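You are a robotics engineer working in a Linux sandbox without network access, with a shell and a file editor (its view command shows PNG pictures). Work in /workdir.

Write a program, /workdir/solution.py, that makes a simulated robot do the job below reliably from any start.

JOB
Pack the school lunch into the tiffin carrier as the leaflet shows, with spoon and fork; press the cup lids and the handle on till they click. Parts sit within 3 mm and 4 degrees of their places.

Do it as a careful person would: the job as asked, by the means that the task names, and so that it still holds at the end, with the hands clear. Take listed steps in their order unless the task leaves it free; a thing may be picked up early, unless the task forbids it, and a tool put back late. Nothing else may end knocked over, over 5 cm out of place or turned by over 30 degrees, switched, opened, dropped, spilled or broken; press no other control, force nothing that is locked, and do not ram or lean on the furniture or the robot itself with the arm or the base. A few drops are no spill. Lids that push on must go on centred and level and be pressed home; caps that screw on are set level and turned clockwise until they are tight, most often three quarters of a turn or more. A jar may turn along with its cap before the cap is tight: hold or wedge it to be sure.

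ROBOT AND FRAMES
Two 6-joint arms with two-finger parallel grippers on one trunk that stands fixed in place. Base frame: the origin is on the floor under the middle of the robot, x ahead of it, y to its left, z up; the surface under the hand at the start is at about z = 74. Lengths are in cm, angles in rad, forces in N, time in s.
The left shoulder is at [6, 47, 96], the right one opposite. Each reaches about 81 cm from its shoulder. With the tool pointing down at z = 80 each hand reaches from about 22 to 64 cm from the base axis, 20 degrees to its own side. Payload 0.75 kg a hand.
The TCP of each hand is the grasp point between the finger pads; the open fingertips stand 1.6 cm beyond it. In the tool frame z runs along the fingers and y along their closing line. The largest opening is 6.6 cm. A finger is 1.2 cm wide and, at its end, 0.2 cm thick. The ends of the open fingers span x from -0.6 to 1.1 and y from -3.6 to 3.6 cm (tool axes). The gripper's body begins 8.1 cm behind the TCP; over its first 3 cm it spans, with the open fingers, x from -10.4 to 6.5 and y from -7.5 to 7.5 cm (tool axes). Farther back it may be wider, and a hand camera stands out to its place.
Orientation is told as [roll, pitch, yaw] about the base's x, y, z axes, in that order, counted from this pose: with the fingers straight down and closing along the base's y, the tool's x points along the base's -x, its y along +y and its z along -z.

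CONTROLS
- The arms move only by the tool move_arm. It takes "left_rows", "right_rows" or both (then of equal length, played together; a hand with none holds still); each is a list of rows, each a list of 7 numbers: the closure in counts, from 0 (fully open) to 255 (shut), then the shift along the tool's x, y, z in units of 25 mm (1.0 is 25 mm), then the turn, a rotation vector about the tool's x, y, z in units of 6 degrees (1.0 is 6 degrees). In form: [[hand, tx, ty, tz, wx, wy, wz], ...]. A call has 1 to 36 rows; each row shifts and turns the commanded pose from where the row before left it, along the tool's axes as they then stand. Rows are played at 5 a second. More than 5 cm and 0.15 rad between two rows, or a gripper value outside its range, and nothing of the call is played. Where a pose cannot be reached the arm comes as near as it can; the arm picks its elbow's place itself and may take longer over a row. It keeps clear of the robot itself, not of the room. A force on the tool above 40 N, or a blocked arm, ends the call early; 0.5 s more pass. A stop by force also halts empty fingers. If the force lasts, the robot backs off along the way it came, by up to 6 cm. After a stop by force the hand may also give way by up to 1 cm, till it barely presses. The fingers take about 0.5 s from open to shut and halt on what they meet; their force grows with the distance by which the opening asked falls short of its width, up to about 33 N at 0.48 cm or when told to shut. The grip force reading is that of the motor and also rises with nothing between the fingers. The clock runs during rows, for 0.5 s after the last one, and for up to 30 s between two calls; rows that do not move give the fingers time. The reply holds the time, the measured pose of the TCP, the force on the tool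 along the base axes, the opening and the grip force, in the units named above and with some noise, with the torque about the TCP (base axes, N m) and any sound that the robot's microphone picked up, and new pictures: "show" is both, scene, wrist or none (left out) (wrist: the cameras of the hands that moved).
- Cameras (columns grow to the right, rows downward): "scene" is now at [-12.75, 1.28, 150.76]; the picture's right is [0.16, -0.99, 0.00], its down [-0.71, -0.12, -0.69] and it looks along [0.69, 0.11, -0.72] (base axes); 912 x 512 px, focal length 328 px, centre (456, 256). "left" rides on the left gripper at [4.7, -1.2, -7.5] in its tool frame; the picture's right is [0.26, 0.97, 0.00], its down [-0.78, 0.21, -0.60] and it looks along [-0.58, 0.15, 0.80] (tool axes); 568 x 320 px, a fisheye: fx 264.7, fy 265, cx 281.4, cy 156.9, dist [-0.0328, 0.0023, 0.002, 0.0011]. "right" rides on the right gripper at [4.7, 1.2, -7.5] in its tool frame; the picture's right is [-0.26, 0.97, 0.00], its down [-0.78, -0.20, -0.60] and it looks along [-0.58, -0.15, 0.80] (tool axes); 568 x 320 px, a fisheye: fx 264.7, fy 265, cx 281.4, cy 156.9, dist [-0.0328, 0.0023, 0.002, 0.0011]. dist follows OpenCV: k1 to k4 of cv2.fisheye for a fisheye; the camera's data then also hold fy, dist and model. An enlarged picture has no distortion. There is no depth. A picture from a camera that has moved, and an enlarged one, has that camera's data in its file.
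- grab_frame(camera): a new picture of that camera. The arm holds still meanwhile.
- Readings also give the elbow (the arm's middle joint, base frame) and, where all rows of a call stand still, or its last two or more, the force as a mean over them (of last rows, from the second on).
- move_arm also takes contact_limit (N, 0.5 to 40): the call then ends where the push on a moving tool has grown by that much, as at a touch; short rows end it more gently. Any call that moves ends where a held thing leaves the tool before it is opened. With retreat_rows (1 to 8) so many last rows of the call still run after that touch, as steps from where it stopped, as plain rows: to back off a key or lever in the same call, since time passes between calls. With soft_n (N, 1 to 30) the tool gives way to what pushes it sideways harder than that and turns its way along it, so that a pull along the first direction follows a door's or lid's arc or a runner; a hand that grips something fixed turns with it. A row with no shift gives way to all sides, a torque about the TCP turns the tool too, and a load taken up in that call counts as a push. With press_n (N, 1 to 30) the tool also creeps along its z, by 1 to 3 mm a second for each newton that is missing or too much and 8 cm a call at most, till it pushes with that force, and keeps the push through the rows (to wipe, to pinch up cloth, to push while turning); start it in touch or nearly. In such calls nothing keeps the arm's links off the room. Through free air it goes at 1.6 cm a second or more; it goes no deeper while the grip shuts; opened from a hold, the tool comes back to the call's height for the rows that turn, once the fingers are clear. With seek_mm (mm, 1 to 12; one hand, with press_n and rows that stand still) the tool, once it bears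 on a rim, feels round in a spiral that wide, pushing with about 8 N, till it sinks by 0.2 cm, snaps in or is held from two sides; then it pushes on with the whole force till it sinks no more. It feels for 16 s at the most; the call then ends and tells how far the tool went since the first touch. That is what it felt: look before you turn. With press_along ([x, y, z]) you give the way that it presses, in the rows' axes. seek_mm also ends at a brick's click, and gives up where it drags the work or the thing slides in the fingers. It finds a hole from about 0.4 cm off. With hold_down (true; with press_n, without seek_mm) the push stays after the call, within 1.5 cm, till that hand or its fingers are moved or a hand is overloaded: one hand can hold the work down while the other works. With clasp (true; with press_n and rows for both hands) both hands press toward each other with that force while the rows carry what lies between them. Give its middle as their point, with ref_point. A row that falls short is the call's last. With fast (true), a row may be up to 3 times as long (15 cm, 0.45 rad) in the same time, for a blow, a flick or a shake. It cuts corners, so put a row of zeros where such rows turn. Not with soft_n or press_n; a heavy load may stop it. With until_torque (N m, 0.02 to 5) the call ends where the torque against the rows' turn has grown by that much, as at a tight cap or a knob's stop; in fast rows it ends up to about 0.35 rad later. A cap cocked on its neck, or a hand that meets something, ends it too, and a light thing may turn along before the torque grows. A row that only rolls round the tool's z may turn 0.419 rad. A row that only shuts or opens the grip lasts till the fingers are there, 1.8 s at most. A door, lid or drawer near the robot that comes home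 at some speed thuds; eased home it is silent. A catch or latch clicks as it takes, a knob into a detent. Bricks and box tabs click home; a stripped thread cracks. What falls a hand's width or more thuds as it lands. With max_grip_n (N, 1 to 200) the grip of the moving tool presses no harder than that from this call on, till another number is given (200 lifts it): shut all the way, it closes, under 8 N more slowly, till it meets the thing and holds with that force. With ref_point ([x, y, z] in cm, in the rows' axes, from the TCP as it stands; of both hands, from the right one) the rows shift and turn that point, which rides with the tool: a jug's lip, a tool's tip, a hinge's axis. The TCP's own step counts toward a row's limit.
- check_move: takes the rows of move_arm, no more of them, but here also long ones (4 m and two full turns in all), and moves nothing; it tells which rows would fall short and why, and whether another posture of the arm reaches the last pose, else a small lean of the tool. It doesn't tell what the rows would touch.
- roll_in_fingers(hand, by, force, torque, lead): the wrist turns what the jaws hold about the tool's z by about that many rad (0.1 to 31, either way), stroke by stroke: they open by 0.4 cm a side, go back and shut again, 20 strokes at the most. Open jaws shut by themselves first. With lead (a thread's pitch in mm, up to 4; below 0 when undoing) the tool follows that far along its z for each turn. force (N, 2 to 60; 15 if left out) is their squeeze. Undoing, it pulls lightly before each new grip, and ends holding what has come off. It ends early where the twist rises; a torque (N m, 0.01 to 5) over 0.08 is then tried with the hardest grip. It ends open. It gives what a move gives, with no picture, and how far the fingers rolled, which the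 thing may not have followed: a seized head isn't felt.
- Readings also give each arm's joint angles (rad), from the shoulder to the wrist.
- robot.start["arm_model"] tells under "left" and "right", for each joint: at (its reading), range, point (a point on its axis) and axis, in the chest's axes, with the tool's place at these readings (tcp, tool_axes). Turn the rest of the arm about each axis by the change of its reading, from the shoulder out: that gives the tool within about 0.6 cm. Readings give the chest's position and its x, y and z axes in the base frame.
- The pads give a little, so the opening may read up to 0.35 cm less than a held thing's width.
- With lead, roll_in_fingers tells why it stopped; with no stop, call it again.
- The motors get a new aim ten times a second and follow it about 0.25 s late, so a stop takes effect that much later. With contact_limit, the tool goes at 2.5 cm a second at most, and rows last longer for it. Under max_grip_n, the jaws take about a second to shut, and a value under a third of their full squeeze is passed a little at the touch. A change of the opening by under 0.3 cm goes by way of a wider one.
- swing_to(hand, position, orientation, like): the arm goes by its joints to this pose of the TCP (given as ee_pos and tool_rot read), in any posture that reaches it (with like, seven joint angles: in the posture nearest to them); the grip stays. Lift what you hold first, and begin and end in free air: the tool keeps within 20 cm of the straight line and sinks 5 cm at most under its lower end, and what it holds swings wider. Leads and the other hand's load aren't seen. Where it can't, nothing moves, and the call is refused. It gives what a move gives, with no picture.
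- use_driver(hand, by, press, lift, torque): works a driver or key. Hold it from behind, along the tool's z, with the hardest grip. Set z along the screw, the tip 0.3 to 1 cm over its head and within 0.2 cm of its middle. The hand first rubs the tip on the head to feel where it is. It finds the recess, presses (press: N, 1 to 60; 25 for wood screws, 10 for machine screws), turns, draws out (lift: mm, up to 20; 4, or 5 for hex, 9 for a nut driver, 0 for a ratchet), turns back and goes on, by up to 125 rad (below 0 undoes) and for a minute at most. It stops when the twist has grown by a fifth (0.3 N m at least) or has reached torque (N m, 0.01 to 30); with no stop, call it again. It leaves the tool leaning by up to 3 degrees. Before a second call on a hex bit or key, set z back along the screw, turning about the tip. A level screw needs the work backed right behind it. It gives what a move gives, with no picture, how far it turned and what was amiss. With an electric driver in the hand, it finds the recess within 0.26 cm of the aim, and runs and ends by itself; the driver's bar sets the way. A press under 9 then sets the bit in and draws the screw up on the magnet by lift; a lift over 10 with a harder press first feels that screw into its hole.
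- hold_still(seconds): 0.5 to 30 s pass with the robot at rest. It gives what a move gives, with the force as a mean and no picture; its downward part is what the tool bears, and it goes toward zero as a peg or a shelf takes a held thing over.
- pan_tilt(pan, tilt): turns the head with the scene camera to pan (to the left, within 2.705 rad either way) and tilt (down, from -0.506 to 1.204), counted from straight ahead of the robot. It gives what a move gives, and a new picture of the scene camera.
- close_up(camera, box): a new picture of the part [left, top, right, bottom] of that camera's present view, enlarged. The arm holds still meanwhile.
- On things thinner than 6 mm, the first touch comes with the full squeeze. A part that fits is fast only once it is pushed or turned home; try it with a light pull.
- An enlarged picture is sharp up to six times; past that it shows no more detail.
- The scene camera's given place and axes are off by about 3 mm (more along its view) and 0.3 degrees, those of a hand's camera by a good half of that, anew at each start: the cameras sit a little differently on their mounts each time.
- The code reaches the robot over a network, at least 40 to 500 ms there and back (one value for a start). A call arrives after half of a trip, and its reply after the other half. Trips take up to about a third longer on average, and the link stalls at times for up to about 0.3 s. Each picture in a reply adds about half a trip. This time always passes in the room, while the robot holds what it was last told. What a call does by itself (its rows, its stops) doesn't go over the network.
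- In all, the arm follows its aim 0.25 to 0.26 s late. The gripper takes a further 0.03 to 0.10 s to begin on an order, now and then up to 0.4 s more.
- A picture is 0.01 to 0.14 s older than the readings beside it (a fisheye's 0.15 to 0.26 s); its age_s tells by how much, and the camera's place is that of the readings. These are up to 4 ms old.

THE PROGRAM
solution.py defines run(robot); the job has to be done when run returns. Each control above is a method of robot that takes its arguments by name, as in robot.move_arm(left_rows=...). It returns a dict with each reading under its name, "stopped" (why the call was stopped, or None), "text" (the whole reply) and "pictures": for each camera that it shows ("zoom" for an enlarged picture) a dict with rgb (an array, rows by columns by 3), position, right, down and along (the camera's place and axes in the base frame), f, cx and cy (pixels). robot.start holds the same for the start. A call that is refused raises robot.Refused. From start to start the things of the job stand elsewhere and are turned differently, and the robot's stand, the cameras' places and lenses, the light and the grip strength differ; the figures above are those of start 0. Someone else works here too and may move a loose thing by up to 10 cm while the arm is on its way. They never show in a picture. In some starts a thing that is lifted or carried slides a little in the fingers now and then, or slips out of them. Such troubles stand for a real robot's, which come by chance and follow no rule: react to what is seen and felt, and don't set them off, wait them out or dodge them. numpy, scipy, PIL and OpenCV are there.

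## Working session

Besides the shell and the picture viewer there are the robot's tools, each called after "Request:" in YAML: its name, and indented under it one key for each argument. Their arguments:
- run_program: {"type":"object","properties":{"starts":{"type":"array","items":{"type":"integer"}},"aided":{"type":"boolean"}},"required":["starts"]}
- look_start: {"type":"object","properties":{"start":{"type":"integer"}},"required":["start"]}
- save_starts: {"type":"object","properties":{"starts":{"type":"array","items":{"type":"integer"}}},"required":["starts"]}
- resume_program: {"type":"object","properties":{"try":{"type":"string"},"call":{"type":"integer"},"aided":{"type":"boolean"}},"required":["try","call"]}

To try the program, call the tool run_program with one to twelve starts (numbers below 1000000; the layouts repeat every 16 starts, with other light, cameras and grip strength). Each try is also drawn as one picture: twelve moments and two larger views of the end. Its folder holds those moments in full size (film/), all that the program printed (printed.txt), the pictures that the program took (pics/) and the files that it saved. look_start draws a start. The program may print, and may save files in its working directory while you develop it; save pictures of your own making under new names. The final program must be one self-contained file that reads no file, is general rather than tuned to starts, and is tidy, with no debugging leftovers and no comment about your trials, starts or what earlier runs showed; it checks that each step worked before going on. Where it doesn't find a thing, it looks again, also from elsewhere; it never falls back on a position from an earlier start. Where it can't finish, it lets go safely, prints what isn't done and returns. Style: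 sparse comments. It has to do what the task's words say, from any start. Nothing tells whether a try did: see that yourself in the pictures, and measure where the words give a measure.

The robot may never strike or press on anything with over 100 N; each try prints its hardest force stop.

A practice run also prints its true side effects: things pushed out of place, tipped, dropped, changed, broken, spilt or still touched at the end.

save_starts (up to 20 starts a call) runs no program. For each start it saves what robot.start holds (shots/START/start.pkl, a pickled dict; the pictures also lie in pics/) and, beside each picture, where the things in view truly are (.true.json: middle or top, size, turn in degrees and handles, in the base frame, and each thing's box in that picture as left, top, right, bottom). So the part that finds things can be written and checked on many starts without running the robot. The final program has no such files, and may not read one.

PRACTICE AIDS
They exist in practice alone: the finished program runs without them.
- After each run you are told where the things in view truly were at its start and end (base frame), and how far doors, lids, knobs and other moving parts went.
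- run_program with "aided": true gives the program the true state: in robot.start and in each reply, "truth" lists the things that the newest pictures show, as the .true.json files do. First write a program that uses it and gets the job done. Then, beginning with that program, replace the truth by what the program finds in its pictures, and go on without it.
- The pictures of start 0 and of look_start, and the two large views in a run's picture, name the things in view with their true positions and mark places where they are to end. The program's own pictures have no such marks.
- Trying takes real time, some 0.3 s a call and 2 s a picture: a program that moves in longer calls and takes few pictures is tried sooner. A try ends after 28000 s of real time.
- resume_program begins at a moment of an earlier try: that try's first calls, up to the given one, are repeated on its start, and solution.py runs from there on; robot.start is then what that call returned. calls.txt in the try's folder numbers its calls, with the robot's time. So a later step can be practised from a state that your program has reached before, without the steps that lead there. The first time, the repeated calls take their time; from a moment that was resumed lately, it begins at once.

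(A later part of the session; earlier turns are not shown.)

View /workdir/pics/a.png

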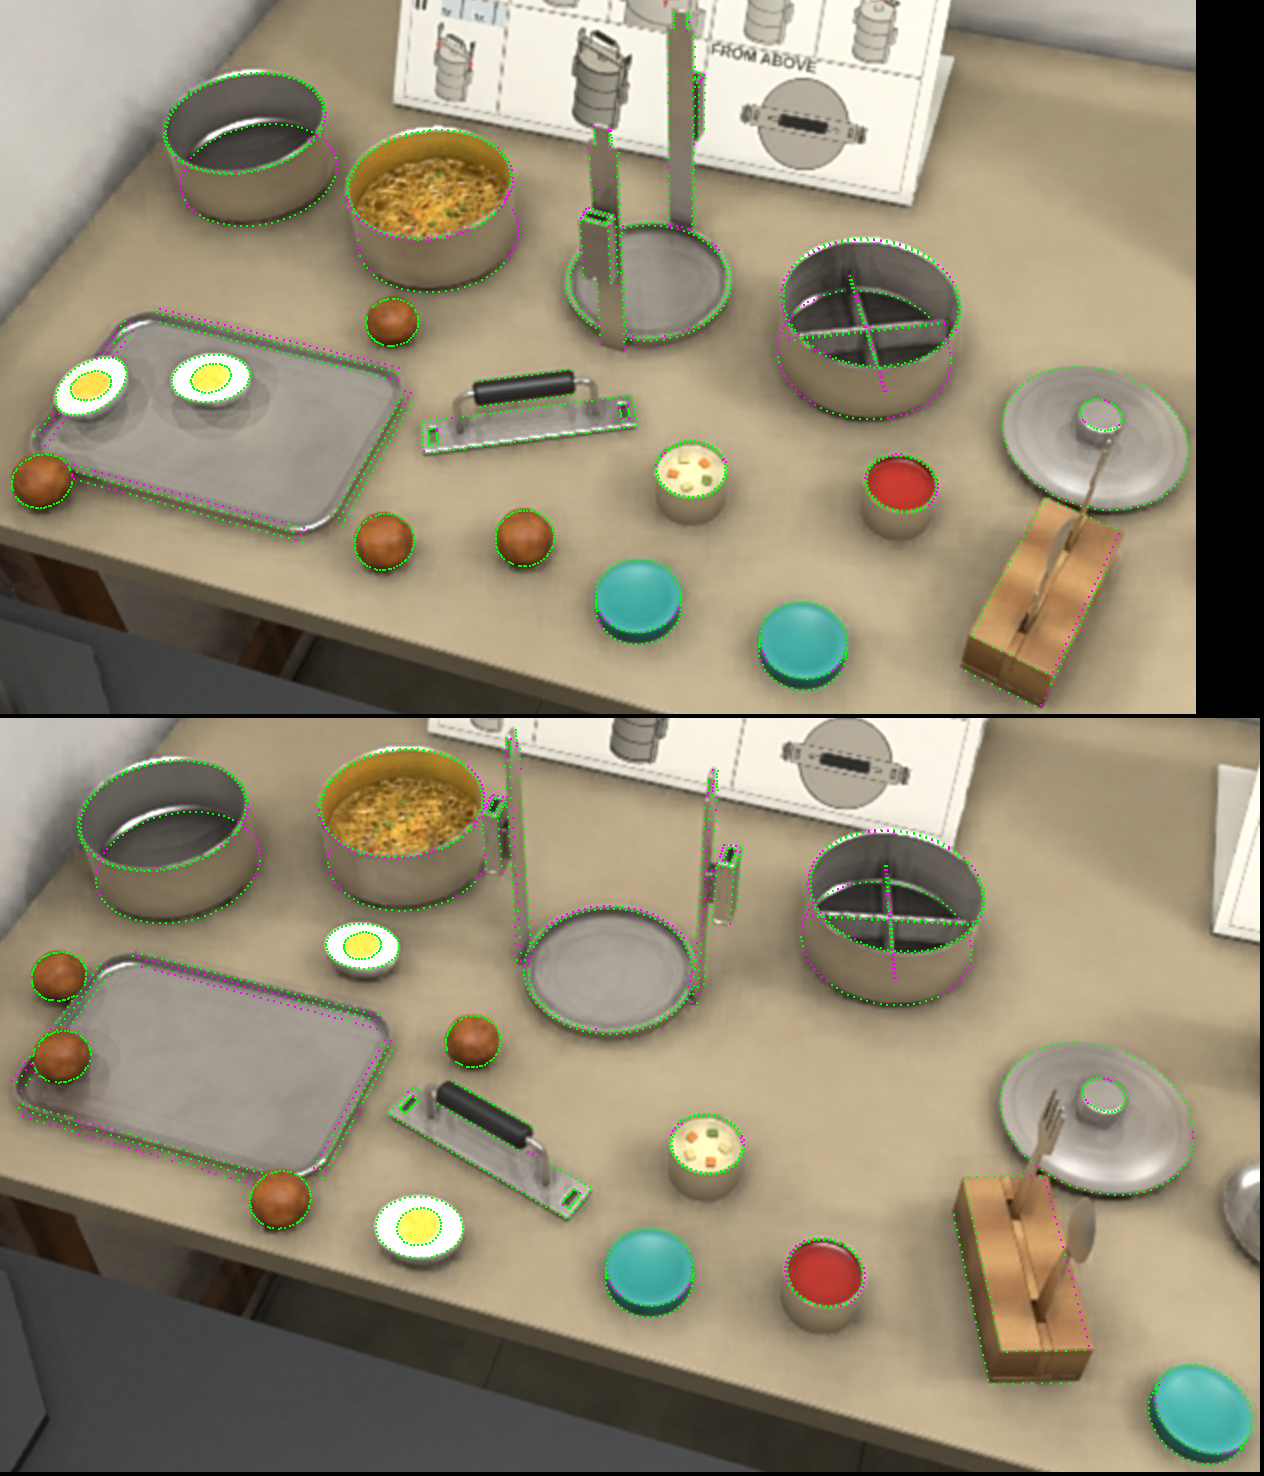

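```bash
cd /workdir; ls; wc -l src/*.py; cat src/a_geom.py src/b_shapes.py
```

```text
dev
mont.py
pics
runs
shots
solution.py
src
start0
Joints stick-slip (~0.7mm scatter); no injected noise. Fine-correct with the wrist joints only.
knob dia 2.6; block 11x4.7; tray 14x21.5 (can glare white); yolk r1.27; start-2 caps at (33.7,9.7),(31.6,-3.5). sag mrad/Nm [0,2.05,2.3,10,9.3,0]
   97 src/a_geom.py
  236 src/b_shapes.py
  241 src/c_arm.py
  240 src/d_vision.py
   94 src/e_find.py
  908 total
"""Packs the tiffin carrier as its leaflet shows. Lengths are in cm, angles in rad; poses are 4 x 4 matrices."""
import functools
import itertools

import cv2
import numpy as np
from scipy.optimize import least_squares
from scipy.spatial import ConvexHull, cKDTree
from scipy.spatial.transform import Rotation

TABLE = 74.0
DOWN = np.diag([-1.0, 1.0, -1.0, 1.0])
UP = np.array([0.0, 0.0, 1.0])


class Trouble(Exception):
    """A step that did not work and may be tried again."""


class Stopped(Trouble):
    """A move that the robot ended early."""


class GiveUp(Exception):
    """A step that cannot be done."""


def shift(x=0.0, y=0.0, z=0.0):
    T = np.eye(4)
    T[:3, 3] = x, y, z
    return T


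def turn(axis, angle):
    T = np.eye(4)
    i, j = (axis + 1) % 3, (axis + 2) % 3
    T[i, i] = T[j, j] = np.cos(angle)
    T[j, i] = np.sin(angle)
    T[i, j] = -T[j, i]
    return T


def twist(x):
    """The pose for a shift and a rotation vector."""
    T = shift(*x[:3])
    T[:3, :3] = cv2.Rodrigues(np.array(x[3:6], float))[0]
    return T


def untwist(T):
    return np.r_[T[:3, 3], Rotation.from_matrix(T[:3, :3]).as_rotvec()]


def inv(T):
    out = np.eye(4)
    out[:3, :3] = T[:3, :3].T
    out[:3, 3] = -T[:3, :3].T @ T[:3, 3]
    return out


def apply(T, points):
    return np.asarray(points, float) @ T[:3, :3].T + T[:3, 3]


def flat(x, y, z=TABLE, yaw=0.0):
    return shift(x, y, z) @ turn(2, yaw)


def yaw_of(T):
    return np.arctan2(T[1, 0], T[0, 0])


def lean_of(T):
    return np.arccos(np.clip(T[2, 2], -1, 1))


def level(T):
    return flat(*T[:3, 3], yaw_of(T))


def wrap(angle, period=2 * np.pi):
    return (angle + period / 2) % period - period / 2


def unit(v):
    return v / (np.linalg.norm(v, axis=-1, keepdims=True) + 1e-12)


def apart(A, B):
    return np.linalg.norm(A[:2, 3] - B[:2, 3])


def between(A, B, step=1.0, angle=0.08):
    """Poses on the straight way from A (left out) to B."""
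    x = untwist(inv(A) @ B)
    n = int(max(np.linalg.norm(x[:3]) / step, np.linalg.norm(x[3:]) / angle)) + 1
    return [A @ twist(x * i / n) for i in range(1, n + 1)]


# ---------------------------------------------------------------- shapes

TIP = 1.6
FULL_GAP = 6.6
POST = 6.25
POCKET = 7.6
# How a thing's inside differs from its outside in Lab colour; zeros stand for any difference.
ANY, DARK, RED = (0, 0, 0), (-1, 0, 0), (0, 1, 0)
TEAL, BROWN, YELLOW = (0, -1.2, -0.6), (-0.2, 1.4, 0.2), (0, 0, 1)


def box(x0, x1, y0, y1, z0, z1):
    return np.array(list(itertools.product((x0, x1), (y0, y1), (z0, z1))), float)


def ring(r, z, n=16, wide=None):
    a = (np.arange(n) + 0.5) * 2 * np.pi / n
    return np.column_stack([r * np.cos(a), (wide or r) * np.sin(a), np.full(n, float(z))])


def segment(a, b, step):
    n = max(2, int(np.linalg.norm(np.subtract(b, a)) / step))
    return np.linspace(a, b, 2 * n + 1)[1::2]


class Solid:
    """Convex pieces, each given by its corners."""

    def __init__(self, pieces):
        faces = [np.unique(ConvexHull(piece).equations.round(4), axis=0) for piece in pieces]
        most = max(map(len, faces))
        self.planes = np.array([np.resize(f, (most, 4)) for f in faces], np.float32)
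        self.corners = np.vstack(pieces)

    def heights(self, points):
        return self.planes[..., :3] @ np.asarray(points, np.float32).T + self.planes[..., 3:]

    def distance(self, points):
        return self.heights(points).max(1).min(0)

    def hides(self, points, eye, grown):
        a, b = self.heights([eye]) - grown, self.heights(points) - grown
        cross = a / np.where(np.abs(a - b) < 1e-6, 1e-6, a - b)
        enter = np.where(a > 0, np.where(b < 0, cross, 2), 0).max(1)
        leave = np.where((a <= 0) & (b > 0), cross, 1).min(1)
        return (enter < leave).any(0)


class Shape:
    """A part: convex pieces, dots on its surface, and the edges and round skins that show in pictures."""

    def __init__(self, radius, height, turns, width=0.0):
        self.radius, self.height, self.turns, self.width = radius, height, turns, width
        self.pieces = []
        self.dots = np.zeros((0, 3))
        self.edges = np.zeros((0, 12))
        self.skins = np.zeros((0, 9))

    def fill(self, corners, dots):
        self.pieces.append(corners)
        self.dots = np.vstack([self.dots, dots])

    def edge(self, points, along, out, tone):
        self.edges = np.vstack([self.edges, np.hstack(np.broadcast_arrays(points, unit(along), out, tone))])

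    def skin(self, points, normals, tone):
        self.skins = np.vstack([self.skins, np.hstack(np.broadcast_arrays(points, unit(normals), tone))])

    def circle(self, r, z, tone=ANY, wide=None):
        points = ring(r, z, int(24 + 10 * r), wide)
        self.edge(points, np.roll(points, -1, 0) - np.roll(points, 1, 0), points * [1, 1, 0], tone)

    def line(self, *corners, step=0.4):
        for a, b in zip(corners, corners[1:]):
            self.edge(segment(a, b, step), np.subtract(b, a), UP, ANY)

    def oblong(self, x0, x1, y0, y1, z, step=0.25):
        self.line((x0, y0, z), (x1, y0, z), (x1, y1, z), (x0, y1, z), (x0, y0, z), step=step)

    def block(self, *bounds, marked=(), step=0.5):
        corners = box(*bounds)
        pairs = [(a, b) for a, b in itertools.combinations(corners, 2) if (a != b).sum() == 1]
        self.fill(corners, np.vstack([corners] + [segment(a, b, 0.6) for a, b in pairs]))
        for a, b in pairs:
            if np.argmax(a != b) in marked:
                self.line(a, b, step=step)

    def drum(self, r, z0, z1, tone=None, at=np.eye(4)):
        levels = np.linspace(z0, z1, int((z1 - z0) / 1.2) + 2)
        dots = [ring(r, z, int(8 + r * (18 if z == z1 else 7))) for z in levels] + [ring(r / 2, z1, 12)]
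        self.fill(apply(at, np.vstack([ring(r, z0), ring(r, z1)])), apply(at, np.vstack(dots)))
        if tone:
            points = np.vstack([ring(r, z, 90) for z in segment(z0 + 0.15, z1 - 0.15, 0.35)])
            self.skin(apply(at, points), points * [1, 1, 0] @ at[:3, :3].T, tone)

    def ball(self, size, z, tone):
        def sphere(n):
            height, angle = np.linspace(-1, 1, 2 * n + 1)[1::2], np.arange(n) * 2.39996
            across = np.sqrt(1 - height ** 2)
            return np.column_stack([across * np.cos(angle), across * np.sin(angle), height])
        self.fill(sphere(20) * size + UP * z, sphere(90) * size + UP * z)
        self.skin(sphere(1500) * size + UP * z, sphere(1500) / size, tone)

    def wall(self, r, z0, z1):
        self.drum(r, z0, z1)
        self.pieces.pop()
        self.dots = self.dots[:-12]
        rim = ring(r, 0)
        for pair in zip(rim, np.roll(rim, 1, 0)):
            self.pieces.append(np.array([p * k + UP * z for p in pair for k in (0.992, 1) for z in (z0, z1)]))

    def finish(self):
        self.solid = Solid(self.pieces)
        self.corners = self.solid.corners[ConvexHull(self.solid.corners).vertices]
        return self


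def tin_shape(turns, floor):
    tin = Shape(5.85, 5.6, turns, 0.15)
    tin.wall(5.85, 0.5, 5.6)
    tin.drum(5.6, 0, floor)
    tin.circle(5.85, 5.6)
    tin.circle(5.7, 5.6)
    tin.circle(5.85, 0.5)
    return tin


def cup_shape():
    cup = Shape(2.2, 3.1, 0, 4.4)
    cup.wall(2.2, 0, 3.1)
    cup.drum(2.1, 0, 2.6)
    cup.circle(2.2, 3.1)
    cup.circle(2.08, 3.1)
    return cup


def cutlery_shape(width):
    piece = Shape(1.4, 13.0, 2, width)
    piece.block(-0.125, 0.125, -0.55, 0.55, 0, 8.8, marked=(2,), step=0.3)
    return piece


def make_shapes():
    frame = Shape(8.2, 19.7, 2)
    frame.wall(5.85, 0, 0.9)
    frame.circle(5.85, 0.9)
    frame.circle(5.55, 0.9)
    for side in (-1, 1):
        u, p = side * POST, side * POCKET
        frame.block(u - 0.15, u + 0.15, -0.9, 0.9, 0, 18.2, marked=(2,), step=0.8)
        frame.block(u - 0.15, u + 0.15, -0.475, 0.475, 18.2, 19.7, marked=(2,), step=0.25)
        frame.block(p - 0.55, p + 0.55, -0.95, 0.95, 8.3, 13.5, marked=(2,), step=0.6)
        frame.oblong(p - 0.55, p + 0.55, -0.95, 0.95, 13.5)
        frame.oblong(p - 0.25, p + 0.25, -0.69, 0.69, 13.5)

    divided = tin_shape(4, 0.2)
    divided.block(-5.6, 5.6, -0.06, 0.06, 0.2, 2.6)
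    divided.block(-0.06, 0.06, -5.6, 5.6, 0.2, 2.6)
    for side in (-0.06, 0.06):
        divided.line((-5.5, side, 2.6), (5.5, side, 2.6))
        divided.line((side, -5.5, 2.6), (side, 5.5, 2.6))

    lid = Shape(5.85, 2.8, 0, 2.6)
    lid.drum(5.85, 0, 0.8)
    lid.drum(3.0, 0.8, 1.3)
    lid.drum(1.3, 1.3, 2.8)
    lid.circle(5.85, 0.7)
    lid.circle(1.28, 2.8)

    egg = Shape(2.55, 1.9, 2, 4.6)
    egg.fill(np.vstack([ring(2.55, 1.9, 12, 2.05), ring(1.3, 0.2, 12, 1.05)]),
             np.vstack([ring(2.55, 1.9, 50, 2.05), ring(2.1, 0.9, 20, 1.7), ring(1.2, 1.9, 8)]))
    egg.circle(2.55, 1.9, wide=2.05)
    egg.circle(1.27, 1.92, YELLOW)

    fritter = Shape(1.75, 2.9, 0, 3.5)
    fritter.ball(np.array([1.75, 1.75, 1.45]), 1.45, BROWN)

    cap = Shape(2.5, 1.3, 0, 5.0)
    cap.drum(2.5, 0, 1.3, TEAL)
    cap.circle(2.5, 0, TEAL)
    cap.circle(2.48, 1.25, TEAL)

    handle = Shape(7.0, 4.8, 2, 1.6)
    handle.block(-6.9, 6.9, -1.3, 1.3, 0, 0.4)
    handle.oblong(-6.9, 6.9, -1.3, 1.3, 0.4, step=0.35)
    handle.drum(0.8, -3.3, 3.3, DARK, shift(z=4.0) @ turn(1, np.pi / 2))
    for side in (-1, 1):
        handle.oblong(side * POST - 0.275, side * POST + 0.275, -0.64, 0.64, 0.4, step=0.15)
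        handle.block(side * 4.4 - 0.25, side * 4.4 + 0.25, -0.25, 0.25, 0.4, 4.1)

    spoon = cutlery_shape(0.5)
    spoon.ball(np.array([0.25, 1.4, 2.1]), 10.9, ANY)

    fork = cutlery_shape(0.25)
    fork.block(-0.125, 0.125, -1.1, 1.1, 9.6, 13.0, marked=(2,), step=0.3)

    stand = Shape(6.0, 3.6, 2)
    stand.block(-2.35, 2.35, -5.5, 5.5, 0, 3.6, marked=(0, 1))

    tray = Shape(12.0, 0.9, 2)
    for side in (-1, 1):
        tray.block(-9.3, 9.3, side * 6.8 - 0.2, side * 6.8 + 0.2, 0, 0.9, marked=(0,))
        tray.block(side * 10.55 - 0.2, side * 10.55 + 0.2, -5.5, 5.5, 0, 0.9, marked=(1,))

    shapes = {"frame": frame, "noodle tin": tin_shape(0, 3.1), "plain tin": tin_shape(0, 0.2), "divided tin": divided,
              "lid": lid, "egg": egg, "fritter": fritter, "stew cup": cup_shape(), "sauce cup": cup_shape(), "cup lid": cap,
              "handle": handle, "spoon": spoon, "fork": fork, "stand": stand, "tray": tray}
    return {kind: shape.finish() for kind, shape in shapes.items()}


SHAPES = make_shapes()


@functools.lru_cache(None)
def hand_solid(sign, gap):
    """The two fingers, then the gripper's body, cameras and wrist, in the tool frame."""
    finger = np.vstack([box(-0.35, 0.9, 0, 0.2, TIP, TIP), box(-2.5, 2.55, 0.35, 2.7, -3.7, -3.7),
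                        box(-3.0, 3.0, 0.45, 2.8, -5.1, -5.1), box(-2.2, 2.2, 0.45, 2.8, -7.4, -7.4)]) + [0, gap / 2, 0]
    depth_camera = np.vstack([box(-11.2, -7.0, -2.4, 2.4, -9.4, -9.4), box(-11.3, -5.8, -2.4, 2.4, -11.5, -11.5),
                              box(-10.5, -5.8, -2.4, 2.4, -13.4, -13.4)])
    return Solid([finger, finger * [1, -1, 1], box(-2.2, 2.2, -7.5, 7.5, -10.0, -7.3), box(-3.7, 3.1, -4.0, 4.0, -10.2, -8.0),
                  box(3.0, 6.5, sign * 1.2 - 1, sign * 1.2 + 1, -9.3, -7.0), depth_camera,
                  box(-7.0, 2.0, -2.3, 2.3, -13.6, -10.0), box(-3.0, 3.0, -2.8, 2.8, -22.0, -13.6)])


class Thing:
    def __init__(self, kind, pose):
        self.kind, self.pose = kind, pose
        self.shape = SHAPES[kind]
        self.packed = False

    def dots(self):
        return apply(self.pose, self.shape.dots)
```

```bash
cd /workdir; cat src/c_arm.py
```

```text
# ---------------------------------------------------------------- arms

DEAD_BAND = np.array([5.0, 10.5, 8.0, 2.0, 2.0, 4.5]) * 1e-3
GIVE = np.array([6.0, 2.05, 2.3, 10.0, 9.3, 10.0]) * 1e-5
STICK = np.array([1.3, 2.0, 3.0, 1.0, 1.0, 1.5]) * 1e-3
# Unknowns of an arm: joint zeros, base shift and tilt, camera shift and turn.
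ARM_SPREAD = np.r_[0.04, 0.02, 0.02, 0.07, 0.07, 0.07, 1.2, 1.2, 0.6, 0.004, 0.004, 1e-5, [0.17] * 3, [0.003] * 3]


class Link:
    """The robot, with its newest readings and the sounds heard."""

    def __init__(self, robot):
        self.robot = robot
        self.now = robot.start
        self.heard = ""

    def call(self, name, **arguments):
        try:
            reply = getattr(self.robot, name)(**arguments)
        except self.robot.Refused as why:
            raise Trouble(f"{name} was refused: {why}")
        if "left_ee_pos" in reply:
            self.now = reply
        self.heard += " ".join(line for line in reply["text"].lower().splitlines() if "sound" in line or "click" in line)
        return reply


class Arm:
    def __init__(self, link, side):
        self.link, self.side = link, side
        self.sign = 1 if side == "right" else -1
        model = link.now["arm_model"][side]
        points = np.array(model["point"])
        self.shoulder = points[1] + link.now["chest position"]
        self.upper = np.linalg.norm(points[3] - points[1])
        self.fore = np.linalg.norm(points[5] - points[3])
        self.hand = np.linalg.norm(model["tcp"] - points[5])
        reach = points[3] - points[1]
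        self.crook = np.arccos(reach[2] / self.upper) - model["at"][1]
        self.limits = np.delete(model["range"], 2, 0)
        self.mount = inv(self.read_pose()) @ camera_pose(link.now["pictures"][side])
        self.errors = np.zeros(len(ARM_SPREAD))
        self.aim = self.read_pose()
        self.aim_known = False
        self.slack = np.zeros(6)
        self.bias = np.zeros(6)
        self.goal = self.read_joints()
        self.closure = 0
        self.load = None
        self.grip = None
        self.push = 0.0
        self.push_point = (0, 0, TIP)

    def reading(self, name):
        return self.link.now[f"{self.side}_{name}"]

    @property
    def gap(self):
        return self.reading("finger_gap")

    def read_pose(self):
        T = shift(*self.reading("ee_pos"))
        T[:3, :3] = Rotation.from_euler("xyz", self.reading("tool_rot")).as_matrix()
        return T @ DOWN

    def read_joints(self):
        q = np.delete(self.reading("joint angles"), 2)
        fine = self.solve(self.read_pose())
        return fine if fine is not None and np.abs(fine - q).max() < 0.02 else q

    def chain(self, q):
        """Elbow, wrist and tool frames for these joint angles."""
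        s = self.sign
        elbow = shift(*self.shoulder) @ turn(2, s * q[0]) @ turn(1, q[1] + self.crook) @ shift(z=self.upper)
        wrist = elbow @ turn(1, q[2] - self.crook) @ shift(z=self.fore) @ turn(2, s * q[3])
        return elbow, wrist, wrist @ turn(1, q[4]) @ turn(2, s * q[5]) @ shift(z=self.hand)

    def solve(self, T):
        w = T[:3, 3] - T[:3, 2] * self.hand - self.shoulder
        cos = (w @ w - self.upper ** 2 - self.fore ** 2) / (2 * self.upper * self.fore)
        if abs(cos) >= 1:
            return None
        bend, waist = np.arccos(cos), np.arctan2(w[1], w[0])
        rise = np.arctan2(np.hypot(w[0], w[1]), w[2]) - np.arctan2(self.fore * np.sin(bend), self.upper + self.fore * cos)
        M = (turn(2, waist) @ turn(1, rise + bend)).T @ T
        return np.array([self.sign * waist, rise - self.crook, bend + self.crook, self.sign * np.arctan2(M[1, 2], M[0, 2]),
                         np.arccos(np.clip(M[2, 2], -1, 1)), self.sign * np.arctan2(M[2, 1], -M[2, 0])])

    def base(self, errors):
        return shift(*self.shoulder) @ twist(errors[6:12]) @ shift(*-self.shoulder)

    def pose(self, q=None, errors=None):
        """Where the tool truly is."""
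        q = self.read_joints() if q is None else q
        errors = self.errors if errors is None else errors
        return self.base(errors) @ self.chain(q + errors[:6])[2]

    def eye(self, errors=None):
        return self.mount @ twist((self.errors if errors is None else errors)[12:])

    def joints(self, T, bend=0.3):
        """Joint readings that put the tool truly at T; None if that is out of easy reach."""
        q = self.solve(inv(self.base(self.errors)) @ T)
        if q is None:
            return None
        q = q - self.errors[:6]
        inside = (q > self.limits[:, 0] + 0.08).all() and (q < self.limits[:, 1] - 0.08).all()
        return q if inside and q[2] - self.crook > bend and 0.2 < q[4] < 2.05 and abs(q[3]) < 1.9 else None

    def levers(self, q, point=(0, 0, 0)):
        """How each joint moves and turns a point of the tool (6 x 6), and the arm's frames."""
        elbow, wrist, tool = frames = self.chain(q)
        pitch = wrist[:3, 1]
        axes = np.array([UP * self.sign, elbow[:3, 1], elbow[:3, 1], wrist[:3, 2] * self.sign, pitch, tool[:3, 2] * self.sign])
        arms = apply(tool, point) - [self.shoulder, self.shoulder, elbow[:3, 3], *[wrist[:3, 3]] * 3]
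        return np.vstack([np.cross(axes, arms).T, axes.T]), frames

    def sag(self, q):
        """How far the joints give way under the arm's weight, its load and the push that it is to give."""
        moves, (elbow, wrist, _) = self.levers(q, (-0.7, 0, -10))
        upper, fore = np.hypot(*(elbow[:2, 3] - self.shoulder[:2])), np.hypot(*(wrist[:2, 3] - elbow[:2, 3]))
        torque = -9.8 * moves[2] + [0, 12.7 * upper * np.sign(q[1] + self.crook) + 4.8 * fore, 4.8 * fore, 0, 0, 0]
        if self.push:
            torque += self.push * self.levers(q, self.push_point)[0][2]
        return GIVE * torque

    def rows(self, poses, closure):
        rows = []
        for T in poses:
            x = untwist(inv(self.aim) @ T)
            rows.append([closure, *map(float, x[:3] / 2.5), *map(float, x[3:] / np.radians(6))])
            self.aim = T
        return rows

    def send(self, poses, rest=1, **options):
        rows = self.rows(poses, self.closure) + [[self.closure] + [0.0] * 6] * rest
        for i in range(0, len(rows), 36):
            reply = self.link.call("move_arm", **{f"{self.side}_rows": rows[i:i + 36]}, **options)
            if reply["stopped"]:
                self.forget_aim()
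                raise Stopped(f"the {self.side} arm was stopped: {reply['stopped']}")

    def forget_aim(self):
        self.goal = self.read_joints()
        self.slack[:] = 0
        self.bias[:] = 0
        self.aim = self.chain(self.goal - self.sag(self.goal))[2]
        self.aim_known = False

    def command(self, q):
        """The pose to ask for so that the joints come to rest at q, in spite of sag and friction."""
        self.slack = np.clip(self.slack + (q - self.goal) / 0.001, -1, 1)
        self.bias *= np.exp(-np.abs(q - self.goal) / 0.1)
        self.goal = q
        return self.chain(q - self.sag(q) + self.bias + self.slack * DEAD_BAND)[2]

    def follow(self, path, speed=3.0, rest=1, **options):
        """Plays a path of joint angles, at about `speed` cm a row, with an easy start and end."""
        path = np.array([self.goal, *path])
        tools = [self.chain(q)[2] for q in path]
        steps = np.array([untwist(inv(A) @ B) for A, B in zip(tools, tools[1:])])
        cost = np.max([np.linalg.norm(steps[:, :3], axis=1) / speed,
                       np.linalg.norm(steps[:, 3:], axis=1) / np.minimum(0.11, 0.05 * speed),
                       np.abs(np.diff(path, axis=0)).max(1) / 0.15], axis=0)
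        along = np.r_[0, np.cumsum(cost + 1e-6)]
        n = int(along[-1] + (1.5 if along[-1] > 1 else 0)) + 1
        pace = np.minimum(np.minimum(np.arange(n), np.arange(n)[::-1]) * 0.45 + 0.4, 1)
        marks = np.cumsum(pace) / pace.sum() * along[-1]
        knots = np.column_stack([np.interp(marks, along, column) for column in path.T])
        self.send([self.command(q) for q in knots], rest, **options)

    def line(self, T, start=None):
        start = self.pose(self.goal) if start is None else start
        path = [self.joints(P, 0.15) for P in between(start, T)]
        if any(q is None for q in path) or np.abs(np.diff([self.joints(start, 0.1), *path], axis=0)).max() > 0.6:
            raise Trouble("a straight move is out of reach")
        return path

    def move(self, T, speed=1.5, rest=1, **options):
        self.follow(self.line(T), speed, rest, **options)

    def miss(self, T, point=(0, 0, 0)):
        now = self.pose()
        return np.r_[apply(T, point) - apply(now, point), untwist(T @ inv(now))[3:]]

    def settle(self, T, point=(0, 0, 0), close=0.05, height=0.15, lean=0.015, yaw=0.012, tries=7):
        """Corrects by the readings till the tool's `point` is where T has it; joints that stick are moved only at need."""
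        room = np.array([close, close, height, lean, lean, yaw])
        for attempt in range(tries + 1):
            miss = self.miss(T, point) / room
            if max(np.hypot(*miss[:2]), *np.abs(miss[2:])) < 1:
                return True
            if attempt == tries:
                return False
            q = self.read_joints()
            moves = self.levers(q + self.errors[:6], point)[0] / room[:, None]
            choices = []
            for used in itertools.product((False, True), repeat=6):
                part = moves * used
                step = np.linalg.solve(part.T @ part + np.eye(6), part.T @ miss)
                cost = np.sum((miss - part @ step) ** 2) + np.sum((part * STICK) ** 2)
                choices.append((cost + (0 if any(used) else 1e9), used, step))
            _, used, step = min(choices, key=lambda choice: choice[0])
            way = np.where(used, np.sign(step), self.slack)
            self.bias += np.clip(self.goal - q, -0.015, 0.015) * np.where(way == self.slack, 1, 0.5)
            self.bias -= np.where(way == self.slack, 0, self.bias * 0.3)
            self.slack, self.goal = way, q + step
            self.send([self.command(self.goal)])

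    def anchor(self):
        """In free air: gives the arm a known aim again."""
        if not self.aim_known:
            self.swing(self.goal)

    def swing(self, q):
        self.goal = q
        self.slack[:] = 0
        self.bias[:] = 0
        self.aim = self.chain(q - self.sag(q))[2]
        rpy = Rotation.from_matrix((self.aim @ DOWN)[:3, :3]).as_euler("xyz")
        self.link.call("swing_to", hand=self.side, position=self.aim[:3, 3].tolist(), orientation=rpy.tolist(),
                       like=np.insert(q, 2, 0).tolist())
        self.aim_known = True

    def open(self, gap=FULL_GAP):
        self.closure = int(np.clip(round(255 * (1 - gap / FULL_GAP)), 0, 255))
        self.send([], rest=2)

    def shut(self, force):
        self.closure = 255
        self.send([], rest=4, max_grip_n=force)


def camera_pose(picture):
    u, _, v = np.linalg.svd(np.column_stack([picture[k] for k in ("right", "down", "along")]))
    T = shift(*picture["position"])
    T[:3, :3] = u @ v
    return T
```

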